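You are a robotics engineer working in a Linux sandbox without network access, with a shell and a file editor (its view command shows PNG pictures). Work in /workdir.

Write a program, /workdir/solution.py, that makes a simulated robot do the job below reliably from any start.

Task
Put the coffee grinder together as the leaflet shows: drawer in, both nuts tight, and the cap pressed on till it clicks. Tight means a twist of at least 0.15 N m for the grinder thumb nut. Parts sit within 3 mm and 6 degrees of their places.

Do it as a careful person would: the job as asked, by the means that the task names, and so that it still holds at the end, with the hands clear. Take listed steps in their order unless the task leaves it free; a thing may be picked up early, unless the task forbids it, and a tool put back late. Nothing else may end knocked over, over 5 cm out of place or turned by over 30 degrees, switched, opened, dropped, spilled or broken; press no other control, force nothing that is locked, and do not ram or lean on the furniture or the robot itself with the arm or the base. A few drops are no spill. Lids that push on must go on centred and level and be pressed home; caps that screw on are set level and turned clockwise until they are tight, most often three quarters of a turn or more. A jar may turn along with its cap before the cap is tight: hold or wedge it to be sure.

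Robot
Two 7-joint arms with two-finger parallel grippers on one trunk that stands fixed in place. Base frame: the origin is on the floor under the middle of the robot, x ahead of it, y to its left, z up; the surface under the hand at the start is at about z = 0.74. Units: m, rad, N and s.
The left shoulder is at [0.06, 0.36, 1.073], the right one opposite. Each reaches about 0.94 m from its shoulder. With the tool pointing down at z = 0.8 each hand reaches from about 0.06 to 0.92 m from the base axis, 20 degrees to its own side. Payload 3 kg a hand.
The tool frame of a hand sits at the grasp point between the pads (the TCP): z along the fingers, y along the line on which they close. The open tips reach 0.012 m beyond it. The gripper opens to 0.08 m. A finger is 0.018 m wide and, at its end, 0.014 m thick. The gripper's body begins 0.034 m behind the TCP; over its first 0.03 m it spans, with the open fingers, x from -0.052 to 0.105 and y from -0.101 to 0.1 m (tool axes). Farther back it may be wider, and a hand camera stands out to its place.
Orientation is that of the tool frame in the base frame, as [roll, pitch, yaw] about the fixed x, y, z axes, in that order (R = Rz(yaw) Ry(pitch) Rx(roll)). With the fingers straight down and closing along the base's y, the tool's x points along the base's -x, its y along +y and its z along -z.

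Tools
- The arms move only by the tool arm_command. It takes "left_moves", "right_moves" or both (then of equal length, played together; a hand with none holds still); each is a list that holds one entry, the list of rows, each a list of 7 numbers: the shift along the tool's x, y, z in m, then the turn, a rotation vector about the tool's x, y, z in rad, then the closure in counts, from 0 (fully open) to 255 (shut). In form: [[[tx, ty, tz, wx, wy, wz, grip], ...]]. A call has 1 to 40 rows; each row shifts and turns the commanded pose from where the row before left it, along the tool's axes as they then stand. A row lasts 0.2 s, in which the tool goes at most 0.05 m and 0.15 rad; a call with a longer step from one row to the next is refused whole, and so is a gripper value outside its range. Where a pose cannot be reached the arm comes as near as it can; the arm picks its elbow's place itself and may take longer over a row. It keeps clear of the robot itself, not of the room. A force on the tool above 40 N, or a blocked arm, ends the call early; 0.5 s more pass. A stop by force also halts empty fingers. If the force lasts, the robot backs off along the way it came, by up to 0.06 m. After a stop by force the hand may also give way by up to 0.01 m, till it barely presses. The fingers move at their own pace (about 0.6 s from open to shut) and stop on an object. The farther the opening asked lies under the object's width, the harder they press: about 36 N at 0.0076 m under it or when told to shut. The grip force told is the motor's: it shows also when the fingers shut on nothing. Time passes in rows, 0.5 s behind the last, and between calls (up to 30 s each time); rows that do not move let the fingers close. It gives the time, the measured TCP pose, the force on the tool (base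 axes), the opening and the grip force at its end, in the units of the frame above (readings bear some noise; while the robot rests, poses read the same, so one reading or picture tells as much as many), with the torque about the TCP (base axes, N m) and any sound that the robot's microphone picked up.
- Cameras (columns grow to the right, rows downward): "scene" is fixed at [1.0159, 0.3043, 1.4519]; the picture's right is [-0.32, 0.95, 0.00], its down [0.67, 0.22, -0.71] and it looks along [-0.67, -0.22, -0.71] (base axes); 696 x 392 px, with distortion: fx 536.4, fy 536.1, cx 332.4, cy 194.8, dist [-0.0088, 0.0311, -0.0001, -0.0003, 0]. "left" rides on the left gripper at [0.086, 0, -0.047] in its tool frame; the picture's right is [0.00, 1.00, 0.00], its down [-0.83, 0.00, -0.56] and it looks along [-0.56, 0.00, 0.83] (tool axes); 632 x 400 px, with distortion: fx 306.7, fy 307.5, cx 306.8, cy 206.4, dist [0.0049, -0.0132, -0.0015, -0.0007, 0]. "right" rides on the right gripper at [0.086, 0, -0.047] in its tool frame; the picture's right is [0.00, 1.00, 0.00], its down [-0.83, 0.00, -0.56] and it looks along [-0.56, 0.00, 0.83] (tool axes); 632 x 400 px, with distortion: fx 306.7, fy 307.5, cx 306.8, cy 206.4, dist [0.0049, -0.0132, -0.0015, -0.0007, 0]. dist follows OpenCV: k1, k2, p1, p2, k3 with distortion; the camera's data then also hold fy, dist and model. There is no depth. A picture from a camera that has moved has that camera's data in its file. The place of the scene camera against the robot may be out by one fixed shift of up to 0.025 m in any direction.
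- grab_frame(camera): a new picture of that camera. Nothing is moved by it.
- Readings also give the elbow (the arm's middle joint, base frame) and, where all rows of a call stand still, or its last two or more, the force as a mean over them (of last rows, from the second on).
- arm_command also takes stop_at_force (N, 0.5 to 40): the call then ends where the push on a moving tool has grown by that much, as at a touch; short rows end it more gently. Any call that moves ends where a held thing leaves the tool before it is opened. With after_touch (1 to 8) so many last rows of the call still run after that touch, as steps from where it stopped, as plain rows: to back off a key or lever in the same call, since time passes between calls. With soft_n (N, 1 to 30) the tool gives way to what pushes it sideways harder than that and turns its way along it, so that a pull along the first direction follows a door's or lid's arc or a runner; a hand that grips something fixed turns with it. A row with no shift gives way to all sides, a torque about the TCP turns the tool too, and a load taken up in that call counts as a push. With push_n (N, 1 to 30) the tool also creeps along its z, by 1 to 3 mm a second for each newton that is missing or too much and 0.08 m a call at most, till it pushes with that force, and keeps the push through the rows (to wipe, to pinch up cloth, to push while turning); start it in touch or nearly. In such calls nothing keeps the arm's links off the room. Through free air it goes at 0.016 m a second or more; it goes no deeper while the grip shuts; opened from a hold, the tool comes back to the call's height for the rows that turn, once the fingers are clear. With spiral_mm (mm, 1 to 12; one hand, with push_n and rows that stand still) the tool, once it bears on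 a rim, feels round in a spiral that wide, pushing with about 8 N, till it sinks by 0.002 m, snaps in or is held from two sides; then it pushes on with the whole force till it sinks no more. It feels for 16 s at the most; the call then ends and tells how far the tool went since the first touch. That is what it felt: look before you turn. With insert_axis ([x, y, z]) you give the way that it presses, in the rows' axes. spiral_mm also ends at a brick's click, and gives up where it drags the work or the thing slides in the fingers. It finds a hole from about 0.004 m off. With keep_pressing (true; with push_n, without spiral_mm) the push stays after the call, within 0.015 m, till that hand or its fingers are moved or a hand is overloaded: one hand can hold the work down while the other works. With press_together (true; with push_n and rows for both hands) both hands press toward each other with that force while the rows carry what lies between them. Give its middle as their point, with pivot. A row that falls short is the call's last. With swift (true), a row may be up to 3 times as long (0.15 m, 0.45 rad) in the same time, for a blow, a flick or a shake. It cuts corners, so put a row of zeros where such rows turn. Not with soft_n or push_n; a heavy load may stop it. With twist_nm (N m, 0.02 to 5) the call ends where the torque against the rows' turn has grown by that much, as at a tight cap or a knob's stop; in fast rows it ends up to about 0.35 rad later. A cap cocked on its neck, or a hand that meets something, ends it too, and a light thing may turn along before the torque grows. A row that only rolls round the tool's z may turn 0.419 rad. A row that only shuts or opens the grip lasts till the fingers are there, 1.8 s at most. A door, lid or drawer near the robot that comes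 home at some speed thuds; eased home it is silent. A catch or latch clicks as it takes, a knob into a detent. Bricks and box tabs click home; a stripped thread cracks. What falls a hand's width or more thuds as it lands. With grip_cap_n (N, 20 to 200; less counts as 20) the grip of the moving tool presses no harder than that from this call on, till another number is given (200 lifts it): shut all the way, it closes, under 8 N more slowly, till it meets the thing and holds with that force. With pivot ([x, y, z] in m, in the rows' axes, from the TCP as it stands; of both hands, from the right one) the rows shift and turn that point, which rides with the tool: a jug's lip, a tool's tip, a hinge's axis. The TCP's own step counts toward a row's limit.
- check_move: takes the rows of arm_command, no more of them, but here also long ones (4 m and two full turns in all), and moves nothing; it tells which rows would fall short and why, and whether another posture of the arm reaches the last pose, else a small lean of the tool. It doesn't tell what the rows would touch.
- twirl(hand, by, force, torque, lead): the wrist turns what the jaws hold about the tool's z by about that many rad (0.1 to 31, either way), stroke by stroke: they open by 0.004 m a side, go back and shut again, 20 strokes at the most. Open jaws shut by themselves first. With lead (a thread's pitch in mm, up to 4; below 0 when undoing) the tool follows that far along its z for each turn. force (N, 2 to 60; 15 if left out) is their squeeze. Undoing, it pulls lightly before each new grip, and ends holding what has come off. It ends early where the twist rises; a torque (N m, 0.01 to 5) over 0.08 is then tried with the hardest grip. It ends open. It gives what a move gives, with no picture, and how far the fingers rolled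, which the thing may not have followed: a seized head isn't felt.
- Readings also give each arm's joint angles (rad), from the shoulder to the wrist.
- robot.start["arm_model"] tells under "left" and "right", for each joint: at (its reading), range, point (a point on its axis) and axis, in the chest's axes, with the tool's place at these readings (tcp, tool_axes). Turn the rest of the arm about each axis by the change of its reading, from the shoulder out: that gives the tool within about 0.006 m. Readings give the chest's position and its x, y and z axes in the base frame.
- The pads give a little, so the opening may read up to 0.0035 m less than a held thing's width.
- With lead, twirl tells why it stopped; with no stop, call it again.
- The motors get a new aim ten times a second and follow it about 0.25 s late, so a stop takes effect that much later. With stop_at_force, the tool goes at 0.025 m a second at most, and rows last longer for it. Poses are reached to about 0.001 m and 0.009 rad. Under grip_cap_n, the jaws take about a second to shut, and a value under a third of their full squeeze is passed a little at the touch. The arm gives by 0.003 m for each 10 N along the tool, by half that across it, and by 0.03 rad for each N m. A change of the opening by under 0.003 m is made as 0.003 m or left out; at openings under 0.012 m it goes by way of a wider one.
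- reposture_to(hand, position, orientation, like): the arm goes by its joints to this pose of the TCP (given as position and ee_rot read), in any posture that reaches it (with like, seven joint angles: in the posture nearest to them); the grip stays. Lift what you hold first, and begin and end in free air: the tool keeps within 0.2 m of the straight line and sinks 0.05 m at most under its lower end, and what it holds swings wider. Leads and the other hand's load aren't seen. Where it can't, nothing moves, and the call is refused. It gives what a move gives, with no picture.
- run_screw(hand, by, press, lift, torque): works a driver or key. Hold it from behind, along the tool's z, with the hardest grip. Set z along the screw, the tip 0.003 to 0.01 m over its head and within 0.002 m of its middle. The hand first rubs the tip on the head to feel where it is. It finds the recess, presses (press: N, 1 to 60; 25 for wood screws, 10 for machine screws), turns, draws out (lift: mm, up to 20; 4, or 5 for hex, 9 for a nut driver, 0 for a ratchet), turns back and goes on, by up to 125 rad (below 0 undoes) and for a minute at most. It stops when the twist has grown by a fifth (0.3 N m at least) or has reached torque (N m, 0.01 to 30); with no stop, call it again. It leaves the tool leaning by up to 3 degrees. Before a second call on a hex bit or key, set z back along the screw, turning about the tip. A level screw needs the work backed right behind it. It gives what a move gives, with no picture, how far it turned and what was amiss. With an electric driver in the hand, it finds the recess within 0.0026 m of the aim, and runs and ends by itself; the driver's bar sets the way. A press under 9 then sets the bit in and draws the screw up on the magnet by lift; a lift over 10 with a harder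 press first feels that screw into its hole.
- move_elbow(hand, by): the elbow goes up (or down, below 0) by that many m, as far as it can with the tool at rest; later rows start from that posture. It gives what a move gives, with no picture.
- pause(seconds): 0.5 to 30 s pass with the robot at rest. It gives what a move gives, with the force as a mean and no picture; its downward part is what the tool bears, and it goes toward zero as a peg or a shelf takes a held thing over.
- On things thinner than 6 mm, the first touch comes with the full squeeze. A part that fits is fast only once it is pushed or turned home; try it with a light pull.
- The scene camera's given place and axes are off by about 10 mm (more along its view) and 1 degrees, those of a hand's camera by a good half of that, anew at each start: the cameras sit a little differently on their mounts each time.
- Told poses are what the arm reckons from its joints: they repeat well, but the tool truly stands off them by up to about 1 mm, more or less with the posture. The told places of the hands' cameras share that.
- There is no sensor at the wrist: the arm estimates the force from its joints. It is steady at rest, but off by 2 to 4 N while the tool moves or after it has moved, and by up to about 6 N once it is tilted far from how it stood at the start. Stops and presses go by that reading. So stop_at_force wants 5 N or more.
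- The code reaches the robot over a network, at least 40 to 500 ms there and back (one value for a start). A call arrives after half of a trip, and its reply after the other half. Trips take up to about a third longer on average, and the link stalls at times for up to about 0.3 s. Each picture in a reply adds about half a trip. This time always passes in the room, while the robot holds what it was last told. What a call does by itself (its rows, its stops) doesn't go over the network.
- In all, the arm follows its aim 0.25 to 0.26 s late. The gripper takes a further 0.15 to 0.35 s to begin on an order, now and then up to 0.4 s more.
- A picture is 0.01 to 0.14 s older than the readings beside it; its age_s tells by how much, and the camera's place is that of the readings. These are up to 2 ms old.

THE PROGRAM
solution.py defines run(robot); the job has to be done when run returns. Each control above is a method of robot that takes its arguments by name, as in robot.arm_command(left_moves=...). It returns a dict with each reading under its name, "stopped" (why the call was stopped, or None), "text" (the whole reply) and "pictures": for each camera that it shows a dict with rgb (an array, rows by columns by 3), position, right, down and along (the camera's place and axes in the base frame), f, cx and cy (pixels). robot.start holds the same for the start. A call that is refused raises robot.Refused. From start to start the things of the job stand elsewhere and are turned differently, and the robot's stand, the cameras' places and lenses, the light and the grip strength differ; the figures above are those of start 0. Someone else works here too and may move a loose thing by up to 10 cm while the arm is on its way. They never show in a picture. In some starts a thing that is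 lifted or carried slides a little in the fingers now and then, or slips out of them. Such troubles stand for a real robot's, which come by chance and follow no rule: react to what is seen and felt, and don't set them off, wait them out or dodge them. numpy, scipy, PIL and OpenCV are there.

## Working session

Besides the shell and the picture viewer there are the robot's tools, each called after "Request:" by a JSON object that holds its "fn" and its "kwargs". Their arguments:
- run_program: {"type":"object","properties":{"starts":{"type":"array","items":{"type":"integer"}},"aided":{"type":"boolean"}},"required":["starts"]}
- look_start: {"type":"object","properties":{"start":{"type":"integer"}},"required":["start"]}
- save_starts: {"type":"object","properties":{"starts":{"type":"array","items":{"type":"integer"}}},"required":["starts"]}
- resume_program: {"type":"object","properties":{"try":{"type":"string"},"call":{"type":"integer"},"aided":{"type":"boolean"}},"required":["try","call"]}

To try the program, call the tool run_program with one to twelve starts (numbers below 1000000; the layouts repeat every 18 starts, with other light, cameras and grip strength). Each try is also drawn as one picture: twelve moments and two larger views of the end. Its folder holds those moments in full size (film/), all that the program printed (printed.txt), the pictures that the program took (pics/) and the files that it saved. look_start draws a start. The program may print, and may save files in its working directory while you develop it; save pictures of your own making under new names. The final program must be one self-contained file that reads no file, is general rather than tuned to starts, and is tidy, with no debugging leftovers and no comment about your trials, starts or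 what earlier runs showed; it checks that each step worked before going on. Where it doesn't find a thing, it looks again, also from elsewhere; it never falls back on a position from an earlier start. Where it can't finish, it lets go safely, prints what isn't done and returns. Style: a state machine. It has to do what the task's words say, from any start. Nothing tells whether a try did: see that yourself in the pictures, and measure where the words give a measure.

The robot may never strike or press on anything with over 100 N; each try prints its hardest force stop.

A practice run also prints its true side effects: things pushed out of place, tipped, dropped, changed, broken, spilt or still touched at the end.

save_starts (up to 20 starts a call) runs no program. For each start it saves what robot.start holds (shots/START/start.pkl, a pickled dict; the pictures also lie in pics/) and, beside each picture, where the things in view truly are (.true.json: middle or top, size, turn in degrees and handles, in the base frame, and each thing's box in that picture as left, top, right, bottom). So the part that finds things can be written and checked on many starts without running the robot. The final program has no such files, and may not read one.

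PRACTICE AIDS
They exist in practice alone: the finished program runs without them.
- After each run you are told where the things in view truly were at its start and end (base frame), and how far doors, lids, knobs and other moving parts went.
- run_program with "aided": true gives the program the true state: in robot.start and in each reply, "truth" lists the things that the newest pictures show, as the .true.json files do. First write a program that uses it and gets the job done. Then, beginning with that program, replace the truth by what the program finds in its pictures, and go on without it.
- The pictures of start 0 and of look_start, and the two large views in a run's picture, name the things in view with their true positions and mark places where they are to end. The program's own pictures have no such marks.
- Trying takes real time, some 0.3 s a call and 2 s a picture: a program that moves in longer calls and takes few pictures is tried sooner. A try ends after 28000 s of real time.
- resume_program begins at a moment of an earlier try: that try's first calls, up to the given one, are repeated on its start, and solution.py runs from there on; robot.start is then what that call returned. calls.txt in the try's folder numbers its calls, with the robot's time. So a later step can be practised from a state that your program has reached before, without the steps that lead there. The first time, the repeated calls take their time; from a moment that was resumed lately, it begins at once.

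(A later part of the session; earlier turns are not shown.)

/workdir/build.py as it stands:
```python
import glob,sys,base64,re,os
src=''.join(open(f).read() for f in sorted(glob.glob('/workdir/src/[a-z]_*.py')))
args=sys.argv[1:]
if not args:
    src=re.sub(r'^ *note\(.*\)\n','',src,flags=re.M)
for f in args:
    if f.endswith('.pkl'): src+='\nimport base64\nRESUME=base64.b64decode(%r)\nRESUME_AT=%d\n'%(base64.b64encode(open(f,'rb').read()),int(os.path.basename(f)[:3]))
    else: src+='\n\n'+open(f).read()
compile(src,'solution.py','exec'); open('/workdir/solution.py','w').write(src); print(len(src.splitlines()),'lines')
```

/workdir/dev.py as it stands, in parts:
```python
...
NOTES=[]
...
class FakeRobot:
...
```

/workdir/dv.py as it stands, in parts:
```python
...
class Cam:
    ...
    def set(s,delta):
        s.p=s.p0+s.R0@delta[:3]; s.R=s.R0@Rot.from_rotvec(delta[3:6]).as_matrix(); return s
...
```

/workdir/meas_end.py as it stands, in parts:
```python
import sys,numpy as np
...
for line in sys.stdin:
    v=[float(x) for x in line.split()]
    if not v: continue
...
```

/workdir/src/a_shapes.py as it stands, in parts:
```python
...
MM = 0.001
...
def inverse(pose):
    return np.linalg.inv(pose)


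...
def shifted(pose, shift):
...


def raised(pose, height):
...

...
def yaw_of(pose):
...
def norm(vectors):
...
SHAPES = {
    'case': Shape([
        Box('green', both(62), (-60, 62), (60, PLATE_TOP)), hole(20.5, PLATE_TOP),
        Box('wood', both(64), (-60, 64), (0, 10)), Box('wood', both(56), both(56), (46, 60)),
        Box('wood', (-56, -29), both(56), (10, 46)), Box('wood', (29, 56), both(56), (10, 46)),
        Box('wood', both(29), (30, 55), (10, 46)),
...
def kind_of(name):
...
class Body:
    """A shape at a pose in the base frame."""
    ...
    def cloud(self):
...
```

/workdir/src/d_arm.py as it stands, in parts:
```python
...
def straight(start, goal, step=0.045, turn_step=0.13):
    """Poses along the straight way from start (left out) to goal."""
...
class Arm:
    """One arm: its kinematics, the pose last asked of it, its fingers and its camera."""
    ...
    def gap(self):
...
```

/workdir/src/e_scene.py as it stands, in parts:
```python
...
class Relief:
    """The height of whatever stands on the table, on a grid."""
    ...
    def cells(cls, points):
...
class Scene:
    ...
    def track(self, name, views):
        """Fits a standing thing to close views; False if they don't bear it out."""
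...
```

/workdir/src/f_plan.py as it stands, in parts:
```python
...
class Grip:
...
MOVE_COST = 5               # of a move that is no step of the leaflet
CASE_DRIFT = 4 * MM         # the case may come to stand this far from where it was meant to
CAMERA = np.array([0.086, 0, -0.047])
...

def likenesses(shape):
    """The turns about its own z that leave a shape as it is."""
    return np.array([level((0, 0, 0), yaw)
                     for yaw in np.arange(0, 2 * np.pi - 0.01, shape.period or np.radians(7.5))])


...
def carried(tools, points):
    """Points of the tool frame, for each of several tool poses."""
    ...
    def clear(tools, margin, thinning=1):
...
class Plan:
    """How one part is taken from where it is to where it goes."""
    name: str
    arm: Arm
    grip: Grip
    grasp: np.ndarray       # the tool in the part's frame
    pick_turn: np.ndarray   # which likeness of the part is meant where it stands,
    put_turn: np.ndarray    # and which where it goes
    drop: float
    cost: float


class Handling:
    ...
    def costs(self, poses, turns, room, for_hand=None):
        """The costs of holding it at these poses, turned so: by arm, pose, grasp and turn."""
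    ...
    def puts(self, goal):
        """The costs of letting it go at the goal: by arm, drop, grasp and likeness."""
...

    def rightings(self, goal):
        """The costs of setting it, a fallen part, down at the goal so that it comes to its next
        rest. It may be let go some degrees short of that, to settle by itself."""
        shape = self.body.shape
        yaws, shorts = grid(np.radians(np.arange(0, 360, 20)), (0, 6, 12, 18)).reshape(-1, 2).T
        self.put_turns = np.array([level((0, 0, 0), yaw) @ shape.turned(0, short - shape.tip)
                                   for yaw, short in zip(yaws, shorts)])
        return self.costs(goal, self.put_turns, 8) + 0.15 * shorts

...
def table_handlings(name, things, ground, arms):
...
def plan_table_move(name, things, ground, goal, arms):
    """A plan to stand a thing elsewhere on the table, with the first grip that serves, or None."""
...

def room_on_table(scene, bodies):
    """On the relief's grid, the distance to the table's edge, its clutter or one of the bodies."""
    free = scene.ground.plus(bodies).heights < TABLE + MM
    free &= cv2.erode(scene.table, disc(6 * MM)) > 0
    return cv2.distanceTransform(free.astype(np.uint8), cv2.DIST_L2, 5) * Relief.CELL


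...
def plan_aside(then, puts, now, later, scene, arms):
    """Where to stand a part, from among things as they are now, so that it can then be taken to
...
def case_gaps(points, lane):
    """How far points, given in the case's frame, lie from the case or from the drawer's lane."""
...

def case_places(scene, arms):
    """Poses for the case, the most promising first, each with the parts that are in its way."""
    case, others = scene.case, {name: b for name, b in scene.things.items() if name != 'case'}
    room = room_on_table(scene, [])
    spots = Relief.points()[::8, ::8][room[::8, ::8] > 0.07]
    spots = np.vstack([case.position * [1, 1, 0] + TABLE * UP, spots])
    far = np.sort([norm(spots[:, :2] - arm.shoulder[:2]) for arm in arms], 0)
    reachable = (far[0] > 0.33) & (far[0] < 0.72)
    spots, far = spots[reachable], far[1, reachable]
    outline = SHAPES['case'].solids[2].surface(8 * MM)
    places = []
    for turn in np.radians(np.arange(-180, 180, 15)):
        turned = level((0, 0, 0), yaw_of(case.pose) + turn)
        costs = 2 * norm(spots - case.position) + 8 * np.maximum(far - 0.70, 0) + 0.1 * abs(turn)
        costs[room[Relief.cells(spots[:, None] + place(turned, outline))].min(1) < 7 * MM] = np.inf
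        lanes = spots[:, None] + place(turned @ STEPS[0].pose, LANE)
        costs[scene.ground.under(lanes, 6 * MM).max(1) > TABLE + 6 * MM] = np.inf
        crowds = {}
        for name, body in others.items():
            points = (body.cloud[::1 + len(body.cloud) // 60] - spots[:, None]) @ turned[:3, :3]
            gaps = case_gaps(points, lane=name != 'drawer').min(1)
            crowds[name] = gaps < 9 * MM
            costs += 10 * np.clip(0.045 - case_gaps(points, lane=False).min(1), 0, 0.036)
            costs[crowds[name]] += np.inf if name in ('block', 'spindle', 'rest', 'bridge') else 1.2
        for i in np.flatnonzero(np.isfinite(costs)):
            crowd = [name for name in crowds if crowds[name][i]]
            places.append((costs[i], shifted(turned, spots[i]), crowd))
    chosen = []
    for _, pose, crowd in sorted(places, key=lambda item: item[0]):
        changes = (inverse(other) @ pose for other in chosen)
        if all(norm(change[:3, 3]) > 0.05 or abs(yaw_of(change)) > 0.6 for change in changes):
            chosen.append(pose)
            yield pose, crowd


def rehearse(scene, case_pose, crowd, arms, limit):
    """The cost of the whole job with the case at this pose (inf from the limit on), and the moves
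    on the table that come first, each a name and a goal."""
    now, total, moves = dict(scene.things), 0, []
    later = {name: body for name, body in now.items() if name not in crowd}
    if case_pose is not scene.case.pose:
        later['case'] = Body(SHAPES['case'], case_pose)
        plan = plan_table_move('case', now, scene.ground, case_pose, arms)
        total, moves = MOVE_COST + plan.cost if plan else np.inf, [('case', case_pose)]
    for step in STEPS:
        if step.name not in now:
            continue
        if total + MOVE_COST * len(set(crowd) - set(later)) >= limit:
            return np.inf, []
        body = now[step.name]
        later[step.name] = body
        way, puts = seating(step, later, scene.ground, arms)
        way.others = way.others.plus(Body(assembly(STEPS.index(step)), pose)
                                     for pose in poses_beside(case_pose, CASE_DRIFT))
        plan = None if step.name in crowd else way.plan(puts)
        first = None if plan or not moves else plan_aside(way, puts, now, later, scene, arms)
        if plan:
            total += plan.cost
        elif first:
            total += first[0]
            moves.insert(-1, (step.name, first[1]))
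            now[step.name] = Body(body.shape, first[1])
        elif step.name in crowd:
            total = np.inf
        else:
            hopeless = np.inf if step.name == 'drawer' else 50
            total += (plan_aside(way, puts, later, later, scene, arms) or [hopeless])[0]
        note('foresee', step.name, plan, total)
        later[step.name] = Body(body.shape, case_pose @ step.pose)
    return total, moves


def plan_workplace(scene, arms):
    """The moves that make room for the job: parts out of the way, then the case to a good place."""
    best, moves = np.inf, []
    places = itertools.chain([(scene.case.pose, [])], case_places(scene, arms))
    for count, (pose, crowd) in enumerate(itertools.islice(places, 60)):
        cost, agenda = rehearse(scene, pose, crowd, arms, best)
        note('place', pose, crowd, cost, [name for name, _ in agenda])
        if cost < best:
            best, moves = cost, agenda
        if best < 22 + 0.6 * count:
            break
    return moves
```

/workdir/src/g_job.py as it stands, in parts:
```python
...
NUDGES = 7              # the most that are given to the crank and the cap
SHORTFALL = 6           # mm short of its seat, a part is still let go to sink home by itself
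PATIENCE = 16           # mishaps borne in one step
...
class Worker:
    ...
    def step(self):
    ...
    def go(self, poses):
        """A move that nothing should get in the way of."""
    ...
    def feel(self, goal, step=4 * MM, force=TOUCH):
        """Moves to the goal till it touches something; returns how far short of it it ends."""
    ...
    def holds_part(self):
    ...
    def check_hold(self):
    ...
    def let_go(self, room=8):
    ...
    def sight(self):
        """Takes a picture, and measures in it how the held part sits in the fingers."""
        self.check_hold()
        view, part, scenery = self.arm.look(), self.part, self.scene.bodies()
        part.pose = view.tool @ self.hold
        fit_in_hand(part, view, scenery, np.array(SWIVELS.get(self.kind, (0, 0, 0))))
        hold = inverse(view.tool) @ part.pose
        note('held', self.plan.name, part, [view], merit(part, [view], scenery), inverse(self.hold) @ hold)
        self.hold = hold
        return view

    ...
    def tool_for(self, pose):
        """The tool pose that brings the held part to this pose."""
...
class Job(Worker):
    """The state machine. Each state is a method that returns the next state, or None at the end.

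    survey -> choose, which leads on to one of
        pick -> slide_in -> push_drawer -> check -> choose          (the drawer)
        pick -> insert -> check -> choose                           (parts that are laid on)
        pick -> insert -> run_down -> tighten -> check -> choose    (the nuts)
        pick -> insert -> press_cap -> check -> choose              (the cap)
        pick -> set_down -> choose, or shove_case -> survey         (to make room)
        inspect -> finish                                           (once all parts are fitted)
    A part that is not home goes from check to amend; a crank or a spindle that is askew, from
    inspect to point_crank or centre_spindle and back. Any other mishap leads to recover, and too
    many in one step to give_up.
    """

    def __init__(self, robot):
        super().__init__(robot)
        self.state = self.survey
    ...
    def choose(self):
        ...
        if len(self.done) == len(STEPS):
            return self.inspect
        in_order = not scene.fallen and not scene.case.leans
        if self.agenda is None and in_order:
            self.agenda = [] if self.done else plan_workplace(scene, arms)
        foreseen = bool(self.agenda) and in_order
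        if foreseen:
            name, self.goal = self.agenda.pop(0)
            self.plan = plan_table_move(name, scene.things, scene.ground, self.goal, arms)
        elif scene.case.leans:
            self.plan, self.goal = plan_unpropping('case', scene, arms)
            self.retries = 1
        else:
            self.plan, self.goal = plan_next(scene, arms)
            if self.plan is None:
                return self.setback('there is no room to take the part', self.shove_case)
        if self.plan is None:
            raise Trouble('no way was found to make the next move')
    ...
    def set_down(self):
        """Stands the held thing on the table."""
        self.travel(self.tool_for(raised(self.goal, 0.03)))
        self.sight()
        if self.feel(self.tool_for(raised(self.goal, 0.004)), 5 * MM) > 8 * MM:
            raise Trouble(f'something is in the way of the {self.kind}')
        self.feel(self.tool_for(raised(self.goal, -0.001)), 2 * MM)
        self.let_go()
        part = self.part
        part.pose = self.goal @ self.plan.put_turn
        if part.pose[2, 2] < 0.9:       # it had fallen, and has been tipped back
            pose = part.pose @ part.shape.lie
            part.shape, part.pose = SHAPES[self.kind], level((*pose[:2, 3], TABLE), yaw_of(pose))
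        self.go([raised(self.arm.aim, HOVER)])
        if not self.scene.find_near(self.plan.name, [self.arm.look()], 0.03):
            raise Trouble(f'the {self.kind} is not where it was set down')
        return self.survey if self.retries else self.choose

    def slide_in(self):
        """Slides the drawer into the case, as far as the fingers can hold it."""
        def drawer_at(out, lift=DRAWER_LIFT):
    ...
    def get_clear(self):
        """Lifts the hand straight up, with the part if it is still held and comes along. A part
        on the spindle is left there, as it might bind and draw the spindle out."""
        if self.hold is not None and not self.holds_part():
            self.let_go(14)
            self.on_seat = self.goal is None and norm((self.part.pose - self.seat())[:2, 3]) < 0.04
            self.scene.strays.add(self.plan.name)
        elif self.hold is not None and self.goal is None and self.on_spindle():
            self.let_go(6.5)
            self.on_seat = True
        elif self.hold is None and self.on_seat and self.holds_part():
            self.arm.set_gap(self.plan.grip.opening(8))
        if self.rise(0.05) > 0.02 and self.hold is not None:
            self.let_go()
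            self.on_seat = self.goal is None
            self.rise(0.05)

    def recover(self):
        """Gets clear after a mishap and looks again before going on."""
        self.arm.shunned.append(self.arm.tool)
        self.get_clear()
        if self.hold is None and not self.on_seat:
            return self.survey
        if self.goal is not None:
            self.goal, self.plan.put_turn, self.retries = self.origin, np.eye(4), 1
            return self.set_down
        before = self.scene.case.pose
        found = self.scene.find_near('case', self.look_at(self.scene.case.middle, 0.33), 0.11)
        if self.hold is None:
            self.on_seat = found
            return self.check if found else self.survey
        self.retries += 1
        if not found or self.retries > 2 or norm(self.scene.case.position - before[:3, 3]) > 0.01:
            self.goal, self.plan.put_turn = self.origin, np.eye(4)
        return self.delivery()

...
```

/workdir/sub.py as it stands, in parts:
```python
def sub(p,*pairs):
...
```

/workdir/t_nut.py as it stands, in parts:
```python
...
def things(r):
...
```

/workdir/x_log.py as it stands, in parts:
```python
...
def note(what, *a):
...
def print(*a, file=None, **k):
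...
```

```bash
cd /workdir && cp -r src src_bak13 && grep -n "^def inverse" -A8 src/a_shapes.py; grep -n "^def raised" -A4 src/a_shapes.py; grep -n "^def shifted" -A6 src/a_shapes.py; grep -n "^class Scene" -A40 src/e_scene.py; cat sub.py; grep -n "def cells" -A8 src/*.py; sed -n 200,260p src/d_arm.py
```

```text
48:def inverse(pose):
49-    return np.linalg.inv(pose)
50-
51-
52-def place(pose, points):
53-    return points @ pose[:3, :3].T + pose[:3, 3]
54-
55-
56-def shifted(pose, shift):
60:def raised(pose, height):
61-    return shifted(pose, height * UP)
62-
63-
64-def turn_of(pose):
56:def shifted(pose, shift):
57-    return pose_of(shift) @ pose
58-
59-
60-def raised(pose, height):
61-    return shifted(pose, height * UP)
62-
75:class Scene:
76-    """The things found so far, the parts already fitted, and the bare table between them."""
77-
78-    def __init__(self, views):
79-        self.leaflet = find_leaflet(calibrate(views), views)
80-        self.things = {}
81-        self.fitted = []
82-        self.strays = set()     # things that were dropped or missed, and may lie anyhow
83-        self.ground = None      # relief of the leaflet and of things that are no part of the job
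84-        self.table = None       # where on the relief's grid the table top is
85-        balance_white(views, [self.leaflet])
86-        for _ in range(2):      # the things found serve to calibrate the cameras further
87-            self.take_stock(views)
88-            found = self.bodies('rest')
89-            refine(found, views, self.bodies(), ON_TABLE, (3, 2.5, 1.5, 1), mounts=True)
90-
91-    @property
92-    def case(self):
93-        return self.things['case']
94-
95-    @property
96-    def fallen(self):
97-        return [name for name, body in self.things.items() if isinstance(body.shape, Fallen)]
98-
99-    def bodies(self, *left_out):
100-        return [body for name, body in self.things.items() if name not in left_out]
101-
102-    def relief(self, *left_out):
103-        return self.ground.plus(self.bodies(*left_out))
104-
105-    def behind_leaflet(self, points):
106-        """Points in a level frame at the leaflet's foot, with y counted backward."""
107-        foot = level(self.leaflet.position, yaw_of(self.leaflet.pose))
108-        return place(inverse(foot), points) * [1, -1, 1]
109-
110-    def riders(self, name):
111-        """The fitted parts that go wherever this thing goes."""
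112-        return self.fitted if name == 'case' else []
113-
114-    def take_stock(self, views):
115-        """Finds anew everything that is not fitted to the case."""
def sub(p,*pairs):
    p='/workdir/src/'+p if '/' not in p else p
    s=open(p).read()
    for a,b in zip(pairs[::2],pairs[1::2]):
        assert s.count(a)==1,(p,a,s.count(a)); s=s.replace(a,b)
    open(p,'w').write(s)
src/e_scene.py:52:    def cells(cls, points):
src/e_scene.py-53-        return tuple(((points[..., i] - corner) / cls.CELL + 0.5).astype(np.int32).clip(0, size - 1)
src/e_scene.py-54-                     for i, (corner, size) in enumerate(zip(cls.CORNER, cls.SIZE)))
src/e_scene.py-55-
src/e_scene.py-56-    def plus(self, bodies):
src/e_scene.py-57-        heights = self.heights.copy()
src/e_scene.py-58-        for body in bodies:
src/e_scene.py-59-            cloud = body.cloud
src/e_scene.py-60-            np.maximum.at(heights, self.cells(cloud), cloud[:, 2].astype(np.float32))
        like[[0, 2]] = 0, like[0] + like[2]
        with contextlib.suppress(Trouble):
            self.call('reposture_to', hand=self.name, position=self.read('position').tolist(),
                      orientation=self.read('ee_rot').tolist(), like=like.tolist())
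        note('squared', self.read('joint angles'))
        self.aim = self.tool

    def ask_gap(self, gap):
        """Sets the opening that the next move takes the fingers to."""
        self.closure = int(np.clip(round(255 * (1 - gap / FULL_GAP)), 0, 255))

    def set_gap(self, gap, **options):
        self.ask_gap(gap)
        self.follow([self.aim], **options)

    def look(self):
        """Takes a picture; later moves are reckoned from the pose that it tells."""
        picture = self.robot.grab_frame(camera=self.name)['pictures'][self.name]
        view = View(self.eye, picture, self.tool, self.gap)
        self.aim = view.tool
        return view
```

```bash
cd /workdir && PYTHONPATH=/workdir python3 - <<'E'
from sub import sub
sub('e_scene.py',
"""        self.ground = None      # relief""",
"""        self.too_heavy = False  # the case has slipped from the fingers, and is to be dragged
        self.ground = None      # relief""")
sub('f_plan.py',
"""CASE_DRIFT = 4 * MM """,
"""HOPELESS = 50               # the cost of a step for which no way is in sight
FIXTURES = {'block', 'spindle', 'rest', 'bridge', 'ground'}     # are not moved out of the way
CASE_DRIFT = 4 * MM """,
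"""    drop: float
    cost: float
""",
"""    drop: float
    cost: float
    dragged: bool = False   # it is not lifted off the table
""",
"""    def rightings(self, goal):""",
"""    def drags(self, goal):
        \"\"\"The costs of dragging it over the table to the goal and letting it go there.\"\"\"
        on_the_way = self.costs(trail(self.body.pose, goal)[::2], self.put_turns, 0)
        return np.maximum(self.puts(goal), on_the_way.max(1, keepdims=True))

    def rightings(self, goal):""",
"""def likenesses(shape):""",
"""def trail(start, goal):
    \"\"\"The poses of a thing that is dragged from start to goal, both included.\"\"\"
    return np.array([start, *straight(start, goal, 0.01, 0.1)])


def likenesses(shape):""",
"""def room_on_table(scene, bodies):""",
"""def plan_case_move(scene, goal, arms):
    \"\"\"A plan to bring the case to the goal, lifted or dragged, or None.\"\"\"
    way, = table_handlings('case', scene.things, scene.ground, arms)
    plan = way.plan(way.drags(goal) if scene.too_heavy else way.puts(goal))
    return plan and replace(plan, dragged=scene.too_heavy)


def room_on_table(scene, bodies):""",
"""def case_places(scene, arms):
    \"\"\"Poses for the case, the most promising first, each with the parts that are in its way.\"\"\"
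    case, others = scene.case, {name: b for name, b in scene.things.items() if name != 'case'}
""",
"""def brushed(poses, outline, clouds, room):
    \"\"\"The names of what the case would brush on being dragged through these poses; 'ground'
    stands for the table's edge and its clutter.\"\"\"
    frames = inverse(poses)
    gaps = {name: case_gaps(carried(frames, cloud), lane=False) for name, cloud in clouds.items()}
    gaps['ground'] = room[Relief.cells(carried(poses, outline))]
    return {name for name, gap in gaps.items() if gap.min() < min(7 * MM, gap[0].min() - MM)}


def case_places(scene, arms):
    \"\"\"Poses for the case, the most promising first, each with the parts that are in its way.\"\"\"
    case = scene.case
    clouds = {name: body.cloud[::1 + len(body.cloud) // 60]
              for name, body in scene.things.items() if name != 'case'}
""",
"""    for turn in np.radians(np.arange(-180, 180, 15)):
        turned = level""",
"""    for turn in np.radians(np.arange(-165 if scene.too_heavy else -180, 180, 15)):
        turned = level""",
"""        for name, body in others.items():
            points = (body.cloud[::1 + len(body.cloud) // 60] - spots[:, None]) @ turned[:3, :3]
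""",
"""        for name, cloud in clouds.items():
            points = (cloud - spots[:, None]) @ turned[:3, :3]
""",
"""            costs[crowds[name]] += np.inf if name in ('block', 'spindle', 'rest', 'bridge') else 1.2
        for i in np.flatnonzero(np.isfinite(costs)):
            crowd = [name for name in crowds if crowds[name][i]]
            places.append((costs[i], shifted(turned, spots[i]), crowd))
""",
"""        for i in np.flatnonzero(np.isfinite(costs)):
            pose, crowd = shifted(turned, spots[i]), {name for name in crowds if crowds[name][i]}
            if scene.too_heavy and not crowd & FIXTURES:
                crowd |= brushed(trail(case.pose, pose), outline[::3], clouds, room)
            if not crowd & FIXTURES:
                places.append((costs[i] + 1.2 * len(crowd), pose, crowd))
""",
"""    now, total, moves = dict(scene.things), 0, []
""",
"""    now, total, moves, track = dict(scene.things), 0, [], {}
""",
"""        plan = plan_table_move('case', now, scene.ground, case_pose, arms)
        total, moves = MOVE_COST + plan.cost if plan else np.inf, [('case', case_pose)]
""",
"""        plan = plan_case_move(scene, case_pose, arms)
        total, moves = MOVE_COST + plan.cost if plan else np.inf, [('case', case_pose)]
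        for i, pose in enumerate(trail(scene.case.pose, case_pose) if scene.too_heavy else ()):
            track[f'track {i}'] = Body(SHAPES['case'], pose)
""",
"""MOVE_COST * len(set(crowd) - set(later))""", """MOVE_COST * len(crowd - set(later))""",
"""plan_aside(way, puts, now, later, scene, arms)
        if plan:""",
"""plan_aside(way, puts, now, later | track, scene, arms)
        if plan:""",
"""np.inf if step.name == 'drawer' else 50""", """np.inf if step.name == 'drawer' else HOPELESS""",
"""[(scene.case.pose, [])]""", """[(scene.case.pose, set())]""",
"""        if best < 22 + 0.6 * count:
            break
    return moves""",
"""        if best < 22 + 0.6 * count:
            break
    if scene.too_heavy and best > 22 + HOPELESS:    # there is no way to drag it
        scene.too_heavy = False
        return plan_workplace(scene, arms)
    return moves""")
sub('g_job.py',
"""SHORTFALL = 6 """,
"""DRAG_LIFT = 2 * MM      # the hand rises this far as it drags the case, to bear some of its weight
SHORTFALL = 6 """,
"""        pick -> set_down -> choose, or shove_case -> survey         (to make room)
""",
"""        pick -> set_down or drag -> choose, or shove_case -> survey (to make room)
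""",
"""            self.plan = plan_table_move(name, scene.things, scene.ground, self.goal, arms)
""",
"""            self.plan = (plan_case_move(scene, self.goal, arms) if name == 'case' else
                         plan_table_move(name, scene.things, scene.ground, self.goal, arms))
""",
"""        \"\"\"Lines the open fingers up on the part by sight, grips it and lifts it.\"\"\"""",
"""        \"\"\"Lines the open fingers up on the part by sight, grips it and, as a rule, lifts it.\"\"\"""",
"""        self.check_hold()
        self.go(straight(arm.aim, raised(arm.aim, 0.02), 0.007))
""",
"""        self.check_hold()
        if plan.dragged:
            return self.drag
        self.go(straight(arm.aim, raised(arm.aim, 0.02), 0.007))
""",
"""        self.feel(self.tool_for(raised(self.goal, -0.001)), 2 * MM)
        self.let_go()
""",
"""        self.feel(self.tool_for(raised(self.goal, -0.001)), 2 * MM)
        return self.leave_standing()

    def drag(self):
        \"\"\"Slides the case slowly over the table to its goal.\"\"\"
        way = [self.origin, *straight(self.origin, self.goal, 0.008, 0.05)]
        self.go([self.tool_for(pose) for pose in (*raised(np.array(way), DRAG_LIFT), self.goal)])
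        self.check_hold()
        return self.leave_standing()

    def leave_standing(self):
        \"\"\"Lets go of a thing at its goal on the table, and sees that it stands there.\"\"\"
        self.let_go()
""",
"""            self.scene.strays.add(self.plan.name)
        elif self.hold is not None and self.goal is None""",
"""            self.scene.strays.add(self.plan.name)
        elif self.hold is not None and self.plan.dragged:
            self.let_go()
        elif self.hold is not None and self.goal is None""",
"""        self.arm.shunned.append(self.arm.tool)
        self.get_clear()
""",
"""        lost = self.hold is not None and not self.holds_part()
        if lost and self.kind == 'case' and not self.plan.dragged:
            self.scene.too_heavy = True
        else:
            self.arm.shunned.append(self.arm.tool)
        self.get_clear()
""")
E
python3 --version; grep -n "settled" -B1 -A4 src/a_shapes.py | head -30
cat > t_drag.py <<'E'
from dev import *
for s in sys.argv[2:]:
    sc=pickle.load(open(f'v/scene{s}.pkl','rb'))
    for n,b in sc.things.items(): b.shape=SHAPES[kind_of(n)]
    sc.strays=set(); sc.too_heavy=sys.argv[1]=='1'; R=FakeRobot(int(s)); arms=[Arm(R,'left'),Arm(R,'right')]; NOTES.clear(); t=time.time()
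    moves=plan_workplace(sc,arms); c=[x[3] for x in NOTES if x[0]=='place']
    ch=inverse(sc.case.pose)@moves[-1][1] if moves else np.eye(4)
    print(s,sc.too_heavy,'%.1f'%min(c),'stay %.0f'%c[0],len(c),[n for n,g in moves],'%.0f mm %.0f deg'%(norm(ch[:3,3])*1e3,np.degrees(yaw_of(ch))),round(time.time()-t),flush=True)
E
ls v/scene*.pkl | tr '\n' ' '
(OMP_NUM_THREADS=1 timeout 280 python3 - 1 9 0 14 1 5 < t_drag.py > v/d1.txt 2>&1 &) ; (OMP_NUM_THREADS=1 timeout 140 python3 - 0 0 14 5 < t_drag.py; OMP_NUM_THREADS=1 timeout 140 python3 - 1 3 2 4 < t_drag.py) 2>&1 | tail; cat v/d1.txt
```

```text
Python 3.13.15
368-    @property
369:    def settled(self):
370-        """Its pose without the slight tilt that fitting leaves; a real lean is kept."""
371-        return self.pose if self.leans else level(self.position, yaw_of(self.pose))
372-
373-    def hides(self, points, eye):
v/scene0.pkl v/scene1.pkl v/scene10.pkl v/scene11.pkl v/scene12.pkl v/scene13.pkl v/scene14.pkl v/scene15.pkl v/scene16.pkl v/scene17.pkl v/scene2.pkl v/scene3.pkl v/scene4.pkl v/scene5.pkl v/scene6.pkl v/scene7.pkl v/scene8.pkl v/scene9.pkl 0 False 21.6 stay inf 2 ['case'] 0 mm -90 deg 3
14 False 24.6 stay inf 6 ['case'] 284 mm 30 deg 11
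5 False 26.2 stay inf 8 ['case'] 24 mm 15 deg 11
3 True 33.9 stay inf 21 ['drawer', 'cap', 'case'] 98 mm 15 deg 55
2 True 26.8 stay 27 10 [] 0 mm 0 deg 41
4 True 23.1 stay 23 3 [] 0 mm 0 deg 19
9 True 37.3 stay 47 27 ['drawer', 'nut 2', 'case'] 161 mm -105 deg 120
```

```bash
cd /workdir && python3 build.py && awk 'length>100' solution.py; OMP_NUM_THREADS=1 timeout 130 python3 - 1 6 7 < t_drag.py 2>&1 | tail -3; cat v/d1.txt; pgrep -fa "python3 -" | head
```

```text
2750 lines
        first = None if plan or not moves else plan_aside(way, puts, now, later | track, scene, arms)
6 True 42.3 stay 77 35 ['ring', 'nut 2', 'case'] 119 mm 0 deg 104
9 True 37.3 stay 47 27 ['drawer', 'nut 2', 'case'] 161 mm -105 deg 120
0 True 27.7 stay inf 11 ['drawer', 'case'] 120 mm 60 deg 54
14 True 28.5 stay inf 12 ['nut 2', 'case'] 30 mm -0 deg 45
```

```bash
cd /workdir && PYTHONPATH=/workdir python3 - <<'E'
from sub import sub
sub('f_plan.py',
"""        first = None if plan or not moves else plan_aside(way, puts, now, later | track, scene, arms)
""",
"""        first = moves and not plan and plan_aside(way, puts, now, later | track, scene, arms)
""")
E
python3 build.py && awk 'length>100' solution.py; grep -c "note(" solution.py; cp solution.py final_v4.py; OMP_NUM_THREADS=1 timeout 60 python3 - 0 0 14 < t_drag.py
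```

```text
2750 lines
0
0 False 21.6 stay inf 2 ['case'] 0 mm -90 deg 4
14 False 24.6 stay inf 6 ['case'] 284 mm 30 deg 15
```

Request:
{"fn": "run_program", "kwargs": {"starts": [207,181]}}

```text
start 207: the program ran to its end; ended at 1020 s after 525 calls; force stops 0; side effects: none; picture: runs/039_start207/film.png
truly, at the start (base frame, m): grinder case middle [0.613, 0.029, 0.805], turned -94.0 degrees; grounds drawer middle [0.488, 0.102, 0.758], turned -179.0 degrees; grinding ring middle [0.338, 0.073, 0.752], turned 54.0 degrees; grinder spindle middle [0.729, -0.097, 0.798], turned -171.0 degrees; brass hopper middle [0.862, 0.026, 0.758], turned 37.0 degrees; green bridge middle [0.492, -0.094, 0.756], turned 173.0 degrees; black spacer middle [0.549, 0.182, 0.75], turned 2.0 degrees; grinder crank middle [0.748, 0.056, 0.759], turned 42.0 degrees; grinder thumb nut middle [0.477, -0.034, 0.747], turned 66.0 degrees; grinder thumb nut middle [0.776, -0.022, 0.747], turned 98.0 degrees; red dome cap middle [0.706, 0.125, 0.748], turned -135.0 degrees; grinder leaflet middle [0.61, -0.244, 0.873], turned 180.0 degrees; bridge rest middle [0.492, -0.094, 0.746], turned 173.0 degrees; spindle block middle [0.729, -0.097, 0.75], turned -171.0 degrees; box leaflet middle [0.68, -0.456, 0.873], turned 0.0 degrees
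truly, at the end (base frame, m): grinder case middle [0.609, -0.028, 0.805], turned -109.0 degrees; grounds drawer middle [0.58, -0.019, 0.768], turned -109.0 degrees; grinding ring middle [0.608, -0.028, 0.812], turned 53.0 degrees; grinder spindle middle [0.608, -0.027, 0.852], turned -157.0 degrees; brass hopper middle [0.608, -0.028, 0.83], turned 87.0 degrees; green bridge middle [0.607, -0.028, 0.856], turned -109.0 degrees; black spacer middle [0.608, -0.027, 0.87], turned -9.0 degrees; grinder crank middle [0.596, -0.063, 0.897], turned -108.0 degrees; grinder thumb nut middle [0.591, -0.074, 0.867], turned 103.0 degrees; grinder thumb nut middle [0.623, 0.02, 0.867], turned 142.0 degrees; red dome cap middle [0.607, -0.027, 0.905], turned -147.0 degrees
drawer: the move was stopped: stopped in row 3 (right hand): the held thing left the tool; the commanded pose is now the measured one
drawer: the move was stopped: stopped in row 3 (left hand): the held thing left the tool; the commanded pose is now the measured one
bridge: the move was stopped: stopped in row 4 (right hand): the held thing left the tool; the commanded pose is now the measured one

start 181: the program ran to its end; ended at 725 s after 389 calls; force stops 0; side effects: none; picture: runs/039_start181/film.png
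truly, at the start (base frame, m): grinder case middle [0.559, -0.068, 0.805], turned 178.0 degrees; grounds drawer middle [0.677, 0.148, 0.758], turned 20.0 degrees; grinding ring middle [0.332, 0.097, 0.752], turned 66.0 degrees; grinder spindle middle [0.678, -0.098, 0.798], turned 174.0 degrees; brass hopper middle [0.703, 0.01, 0.758], turned 125.0 degrees; green bridge middle [0.405, -0.097, 0.756], turned 164.0 degrees; black spacer middle [0.349, -0.034, 0.75], turned -101.0 degrees; grinder crank middle [0.478, 0.086, 0.759], turned -2.0 degrees; grinder thumb nut middle [0.41, 0.133, 0.747], turned -128.0 degrees; grinder thumb nut middle [0.59, 0.086, 0.747], turned 25.0 degrees; red dome cap middle [0.448, 0.016, 0.748], turned -6.0 degrees; grinder leaflet middle [0.56, -0.244, 0.873], turned 180.0 degrees; spindle block middle [0.678, -0.098, 0.75], turned 174.0 degrees; box leaflet middle [0.63, -0.456, 0.873], turned 0.0 degrees; bridge rest middle [0.405, -0.097, 0.746], turned 164.0 degrees; enamel clock face middle [0.895, -0.275, 0.754], turned 180.0 degrees
truly, at the end (base frame, m): grinder case middle [0.576, -0.044, 0.805], turned 148.0 degrees; grounds drawer middle [0.592, -0.019, 0.768], turned 148.0 degrees; grinding ring middle [0.578, -0.042, 0.812], turned 80.0 degrees; grinder spindle middle [0.578, -0.042, 0.853], turned 172.0 degrees; brass hopper middle [0.578, -0.042, 0.83], turned -117.0 degrees; green bridge middle [0.578, -0.042, 0.856], turned -32.0 degrees; black spacer middle [0.578, -0.041, 0.87], turned -87.0 degrees; grinder crank middle [0.546, -0.02, 0.896], turned 146.0 degrees; grinder thumb nut middle [0.535, -0.015, 0.867], turned -139.0 degrees; grinder thumb nut middle [0.62, -0.069, 0.867], turned 4.0 degrees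; red dome cap middle [0.577, -0.041, 0.905], turned -36.0 degrees
drawer: the move was stopped: stopped in row 3 (left hand): the held thing left the tool; the commanded pose is now the measured one
```

```bash
cd /workdir && cmp solution.py final_v4.py && python3 meas_end.py <<'E'
207 609 -28 -109 580 -19 -109 608 -28 608 -27 608 -28 607 -28 -109 608 -27 596 -63 -108 591 -74 623 20 607 -27
181 576 -44 148 592 -19 148 578 -42 578 -42 578 -42 578 -42 -32 578 -41 546 -20 146 535 -15 620 -69 577 -41
E
ls -la --time-style=full-iso runs/039*/printed.txt runs/039*/film.png | cut -c30-; python3 - <<'E'
import json,glob,os,numpy as np
for r,n in (('207',330),('181',200)):
  print(r)
  for f in sorted(glob.glob(f'/workdir/runs/039_start{r}/pics/*.json')):
    b=os.path.basename(f)
    if 'true' in f or 'scene' in f or int(b[:3])>n: continue
    j=json.load(open(f)); y=np.array(j['right']); d=np.array(j['down']); a=np.array(j['along']); x=-.83*d-.56*a; z=-.56*d+.83*a; t=np.array(j['position'])-.086*x+.047*z
    if t[2]<0.74+0.2:
        print(b[:-5].replace('_left','L').replace('_right','R'),np.round(t*1e3-[0,0,740]).astype(int),'h%d'%(np.degrees(np.arctan2(-y[0],y[1]))),end=' | ')
  print()
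E
```

```text
207 drawer 1.0 +0 ring 1.1 spindle 1.0 hopper 1.1 bridge 0.7 +0 spacer 1.0 crank 1.1 +1 nuts 0.6 0.4 cap 0.4
181 drawer 0.5 +0 ring 1.0 spindle 1.0 hopper 1.0 bridge 1.0 +0 spacer 1.6 crank 2.5 -2 nuts 0.9 0.6 cap 1.3
042 1970-01-01 00:00:00.000000000 +0000 runs/039_start181/film.png
133 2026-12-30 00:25:07.818573500 +0000 runs/039_start181/printed.txt
144 1970-01-01 00:00:00.000000000 +0000 runs/039_start207/film.png
401 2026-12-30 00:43:25.750524193 +0000 runs/039_start207/printed.txt
207
045R [776 -23  66] h28 | 048R [773 -22  16] h27 | 050R [773 -22  16] h27 | 055R [410  42  46] h67 | 061R [410  42  65] h67 | 065R [476 -34  66] h49 | 068R [476 -33  15] h49 | 070R [476 -33  15] h49 | 074R [398 -28  45] h89 | 079R [398 -28  66] h90 | 082R [653  26 124] h86 | 085R [651  27  74] h85 | 087R [651  27  74] h85 | 126L [858  28  93] h155 | 129L [859  27  40] h155 | 131L [859  28  41] h155 | 134L [734 172  71] h-90 | 140L [734 172  89] h-89 | 142L [569  34 124] h-94 | 145L [569  34  76] h-94 | 148L [569  34  76] h-94 | 152L [565 -15 125] h-109 | 154L [486 109  84] h-89 | 157L [488 109  34] h-89 | 159L [488 109  34] h-89 | 197R [489 114  83] h89 | 200R [487 112  33] h89 | 202R [487 112  33] h89 | 209R [484  15  45] h161 | 220R [500   7  82] h161 | 223R [338  74  76] h102 | 226R [336  74  26] h102 | 228R [336  74  26] h102 | 231R [606 -27 170] h101 | 233R [606 -27 103] h101 | 239R [606 -27 117] h101 | 242R [729 -97 141] h64 | 245R [729 -96  91] h64 | 247R [729 -96  91] h64 | 252R [608 -28 175] h78 | 258R [607 -27 176] h78 | 261R [729 175  90] h-178 | 262R [730 175  90] h-178 | 265R [728 177  40] h-178 | 267R [728 177  39] h-178 | 272R [606 -22 129] h116 | 278R [604 -23 149] h116 | 281R [470 -88  76] h172 | 284R [471 -88  25] h172 | 286R [471 -88  25] h172 | 322L [453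 -60  79] h138 | 325L [453 -61  28] h137 | 327L [453 -61  29] h138 | 
181
040L [560 -27 125] h177 | 043L [560 -27  76] h177 | 046L [560 -27  76] h177 | 090R [556 -96 123] h-1 | 094R [556 -95  75] h-1 | 096R [556 -96  75] h-1 | 100R [557 -75 123] h-31 | 105L [684 131  85] h-70 | 108L [683 133  35] h-69 | 110L [683 133  35] h-69 | 117L [648  74  47] h58 | 131L [632  50  84] h-121 | 134L [332  97  76] h-92 | 137L [333  96  26] h-92 | 140L [333  97  26] h-92 | 143L [577 -44 170] h-76 | 145L [576 -42 102] h-76 | 152L [577 -42 116] h-76 | 155L [679 -99 143] h-82 | 158L [ 679 -100   92] h-83 | 160L [ 679 -100   93] h-83 | 166L [577 -44 176] h-84 | 172L [577 -42 178] h-84 | 175L [705  13  89] h59 | 179L [706  14  41] h59 | 181L [706  14  41] h59 | 187L [572 -41 129] h178 | 193L [572 -41 151] h178 | 196L [385 -90  75] h163 | 199L [385 -90  27] h163 | 
```

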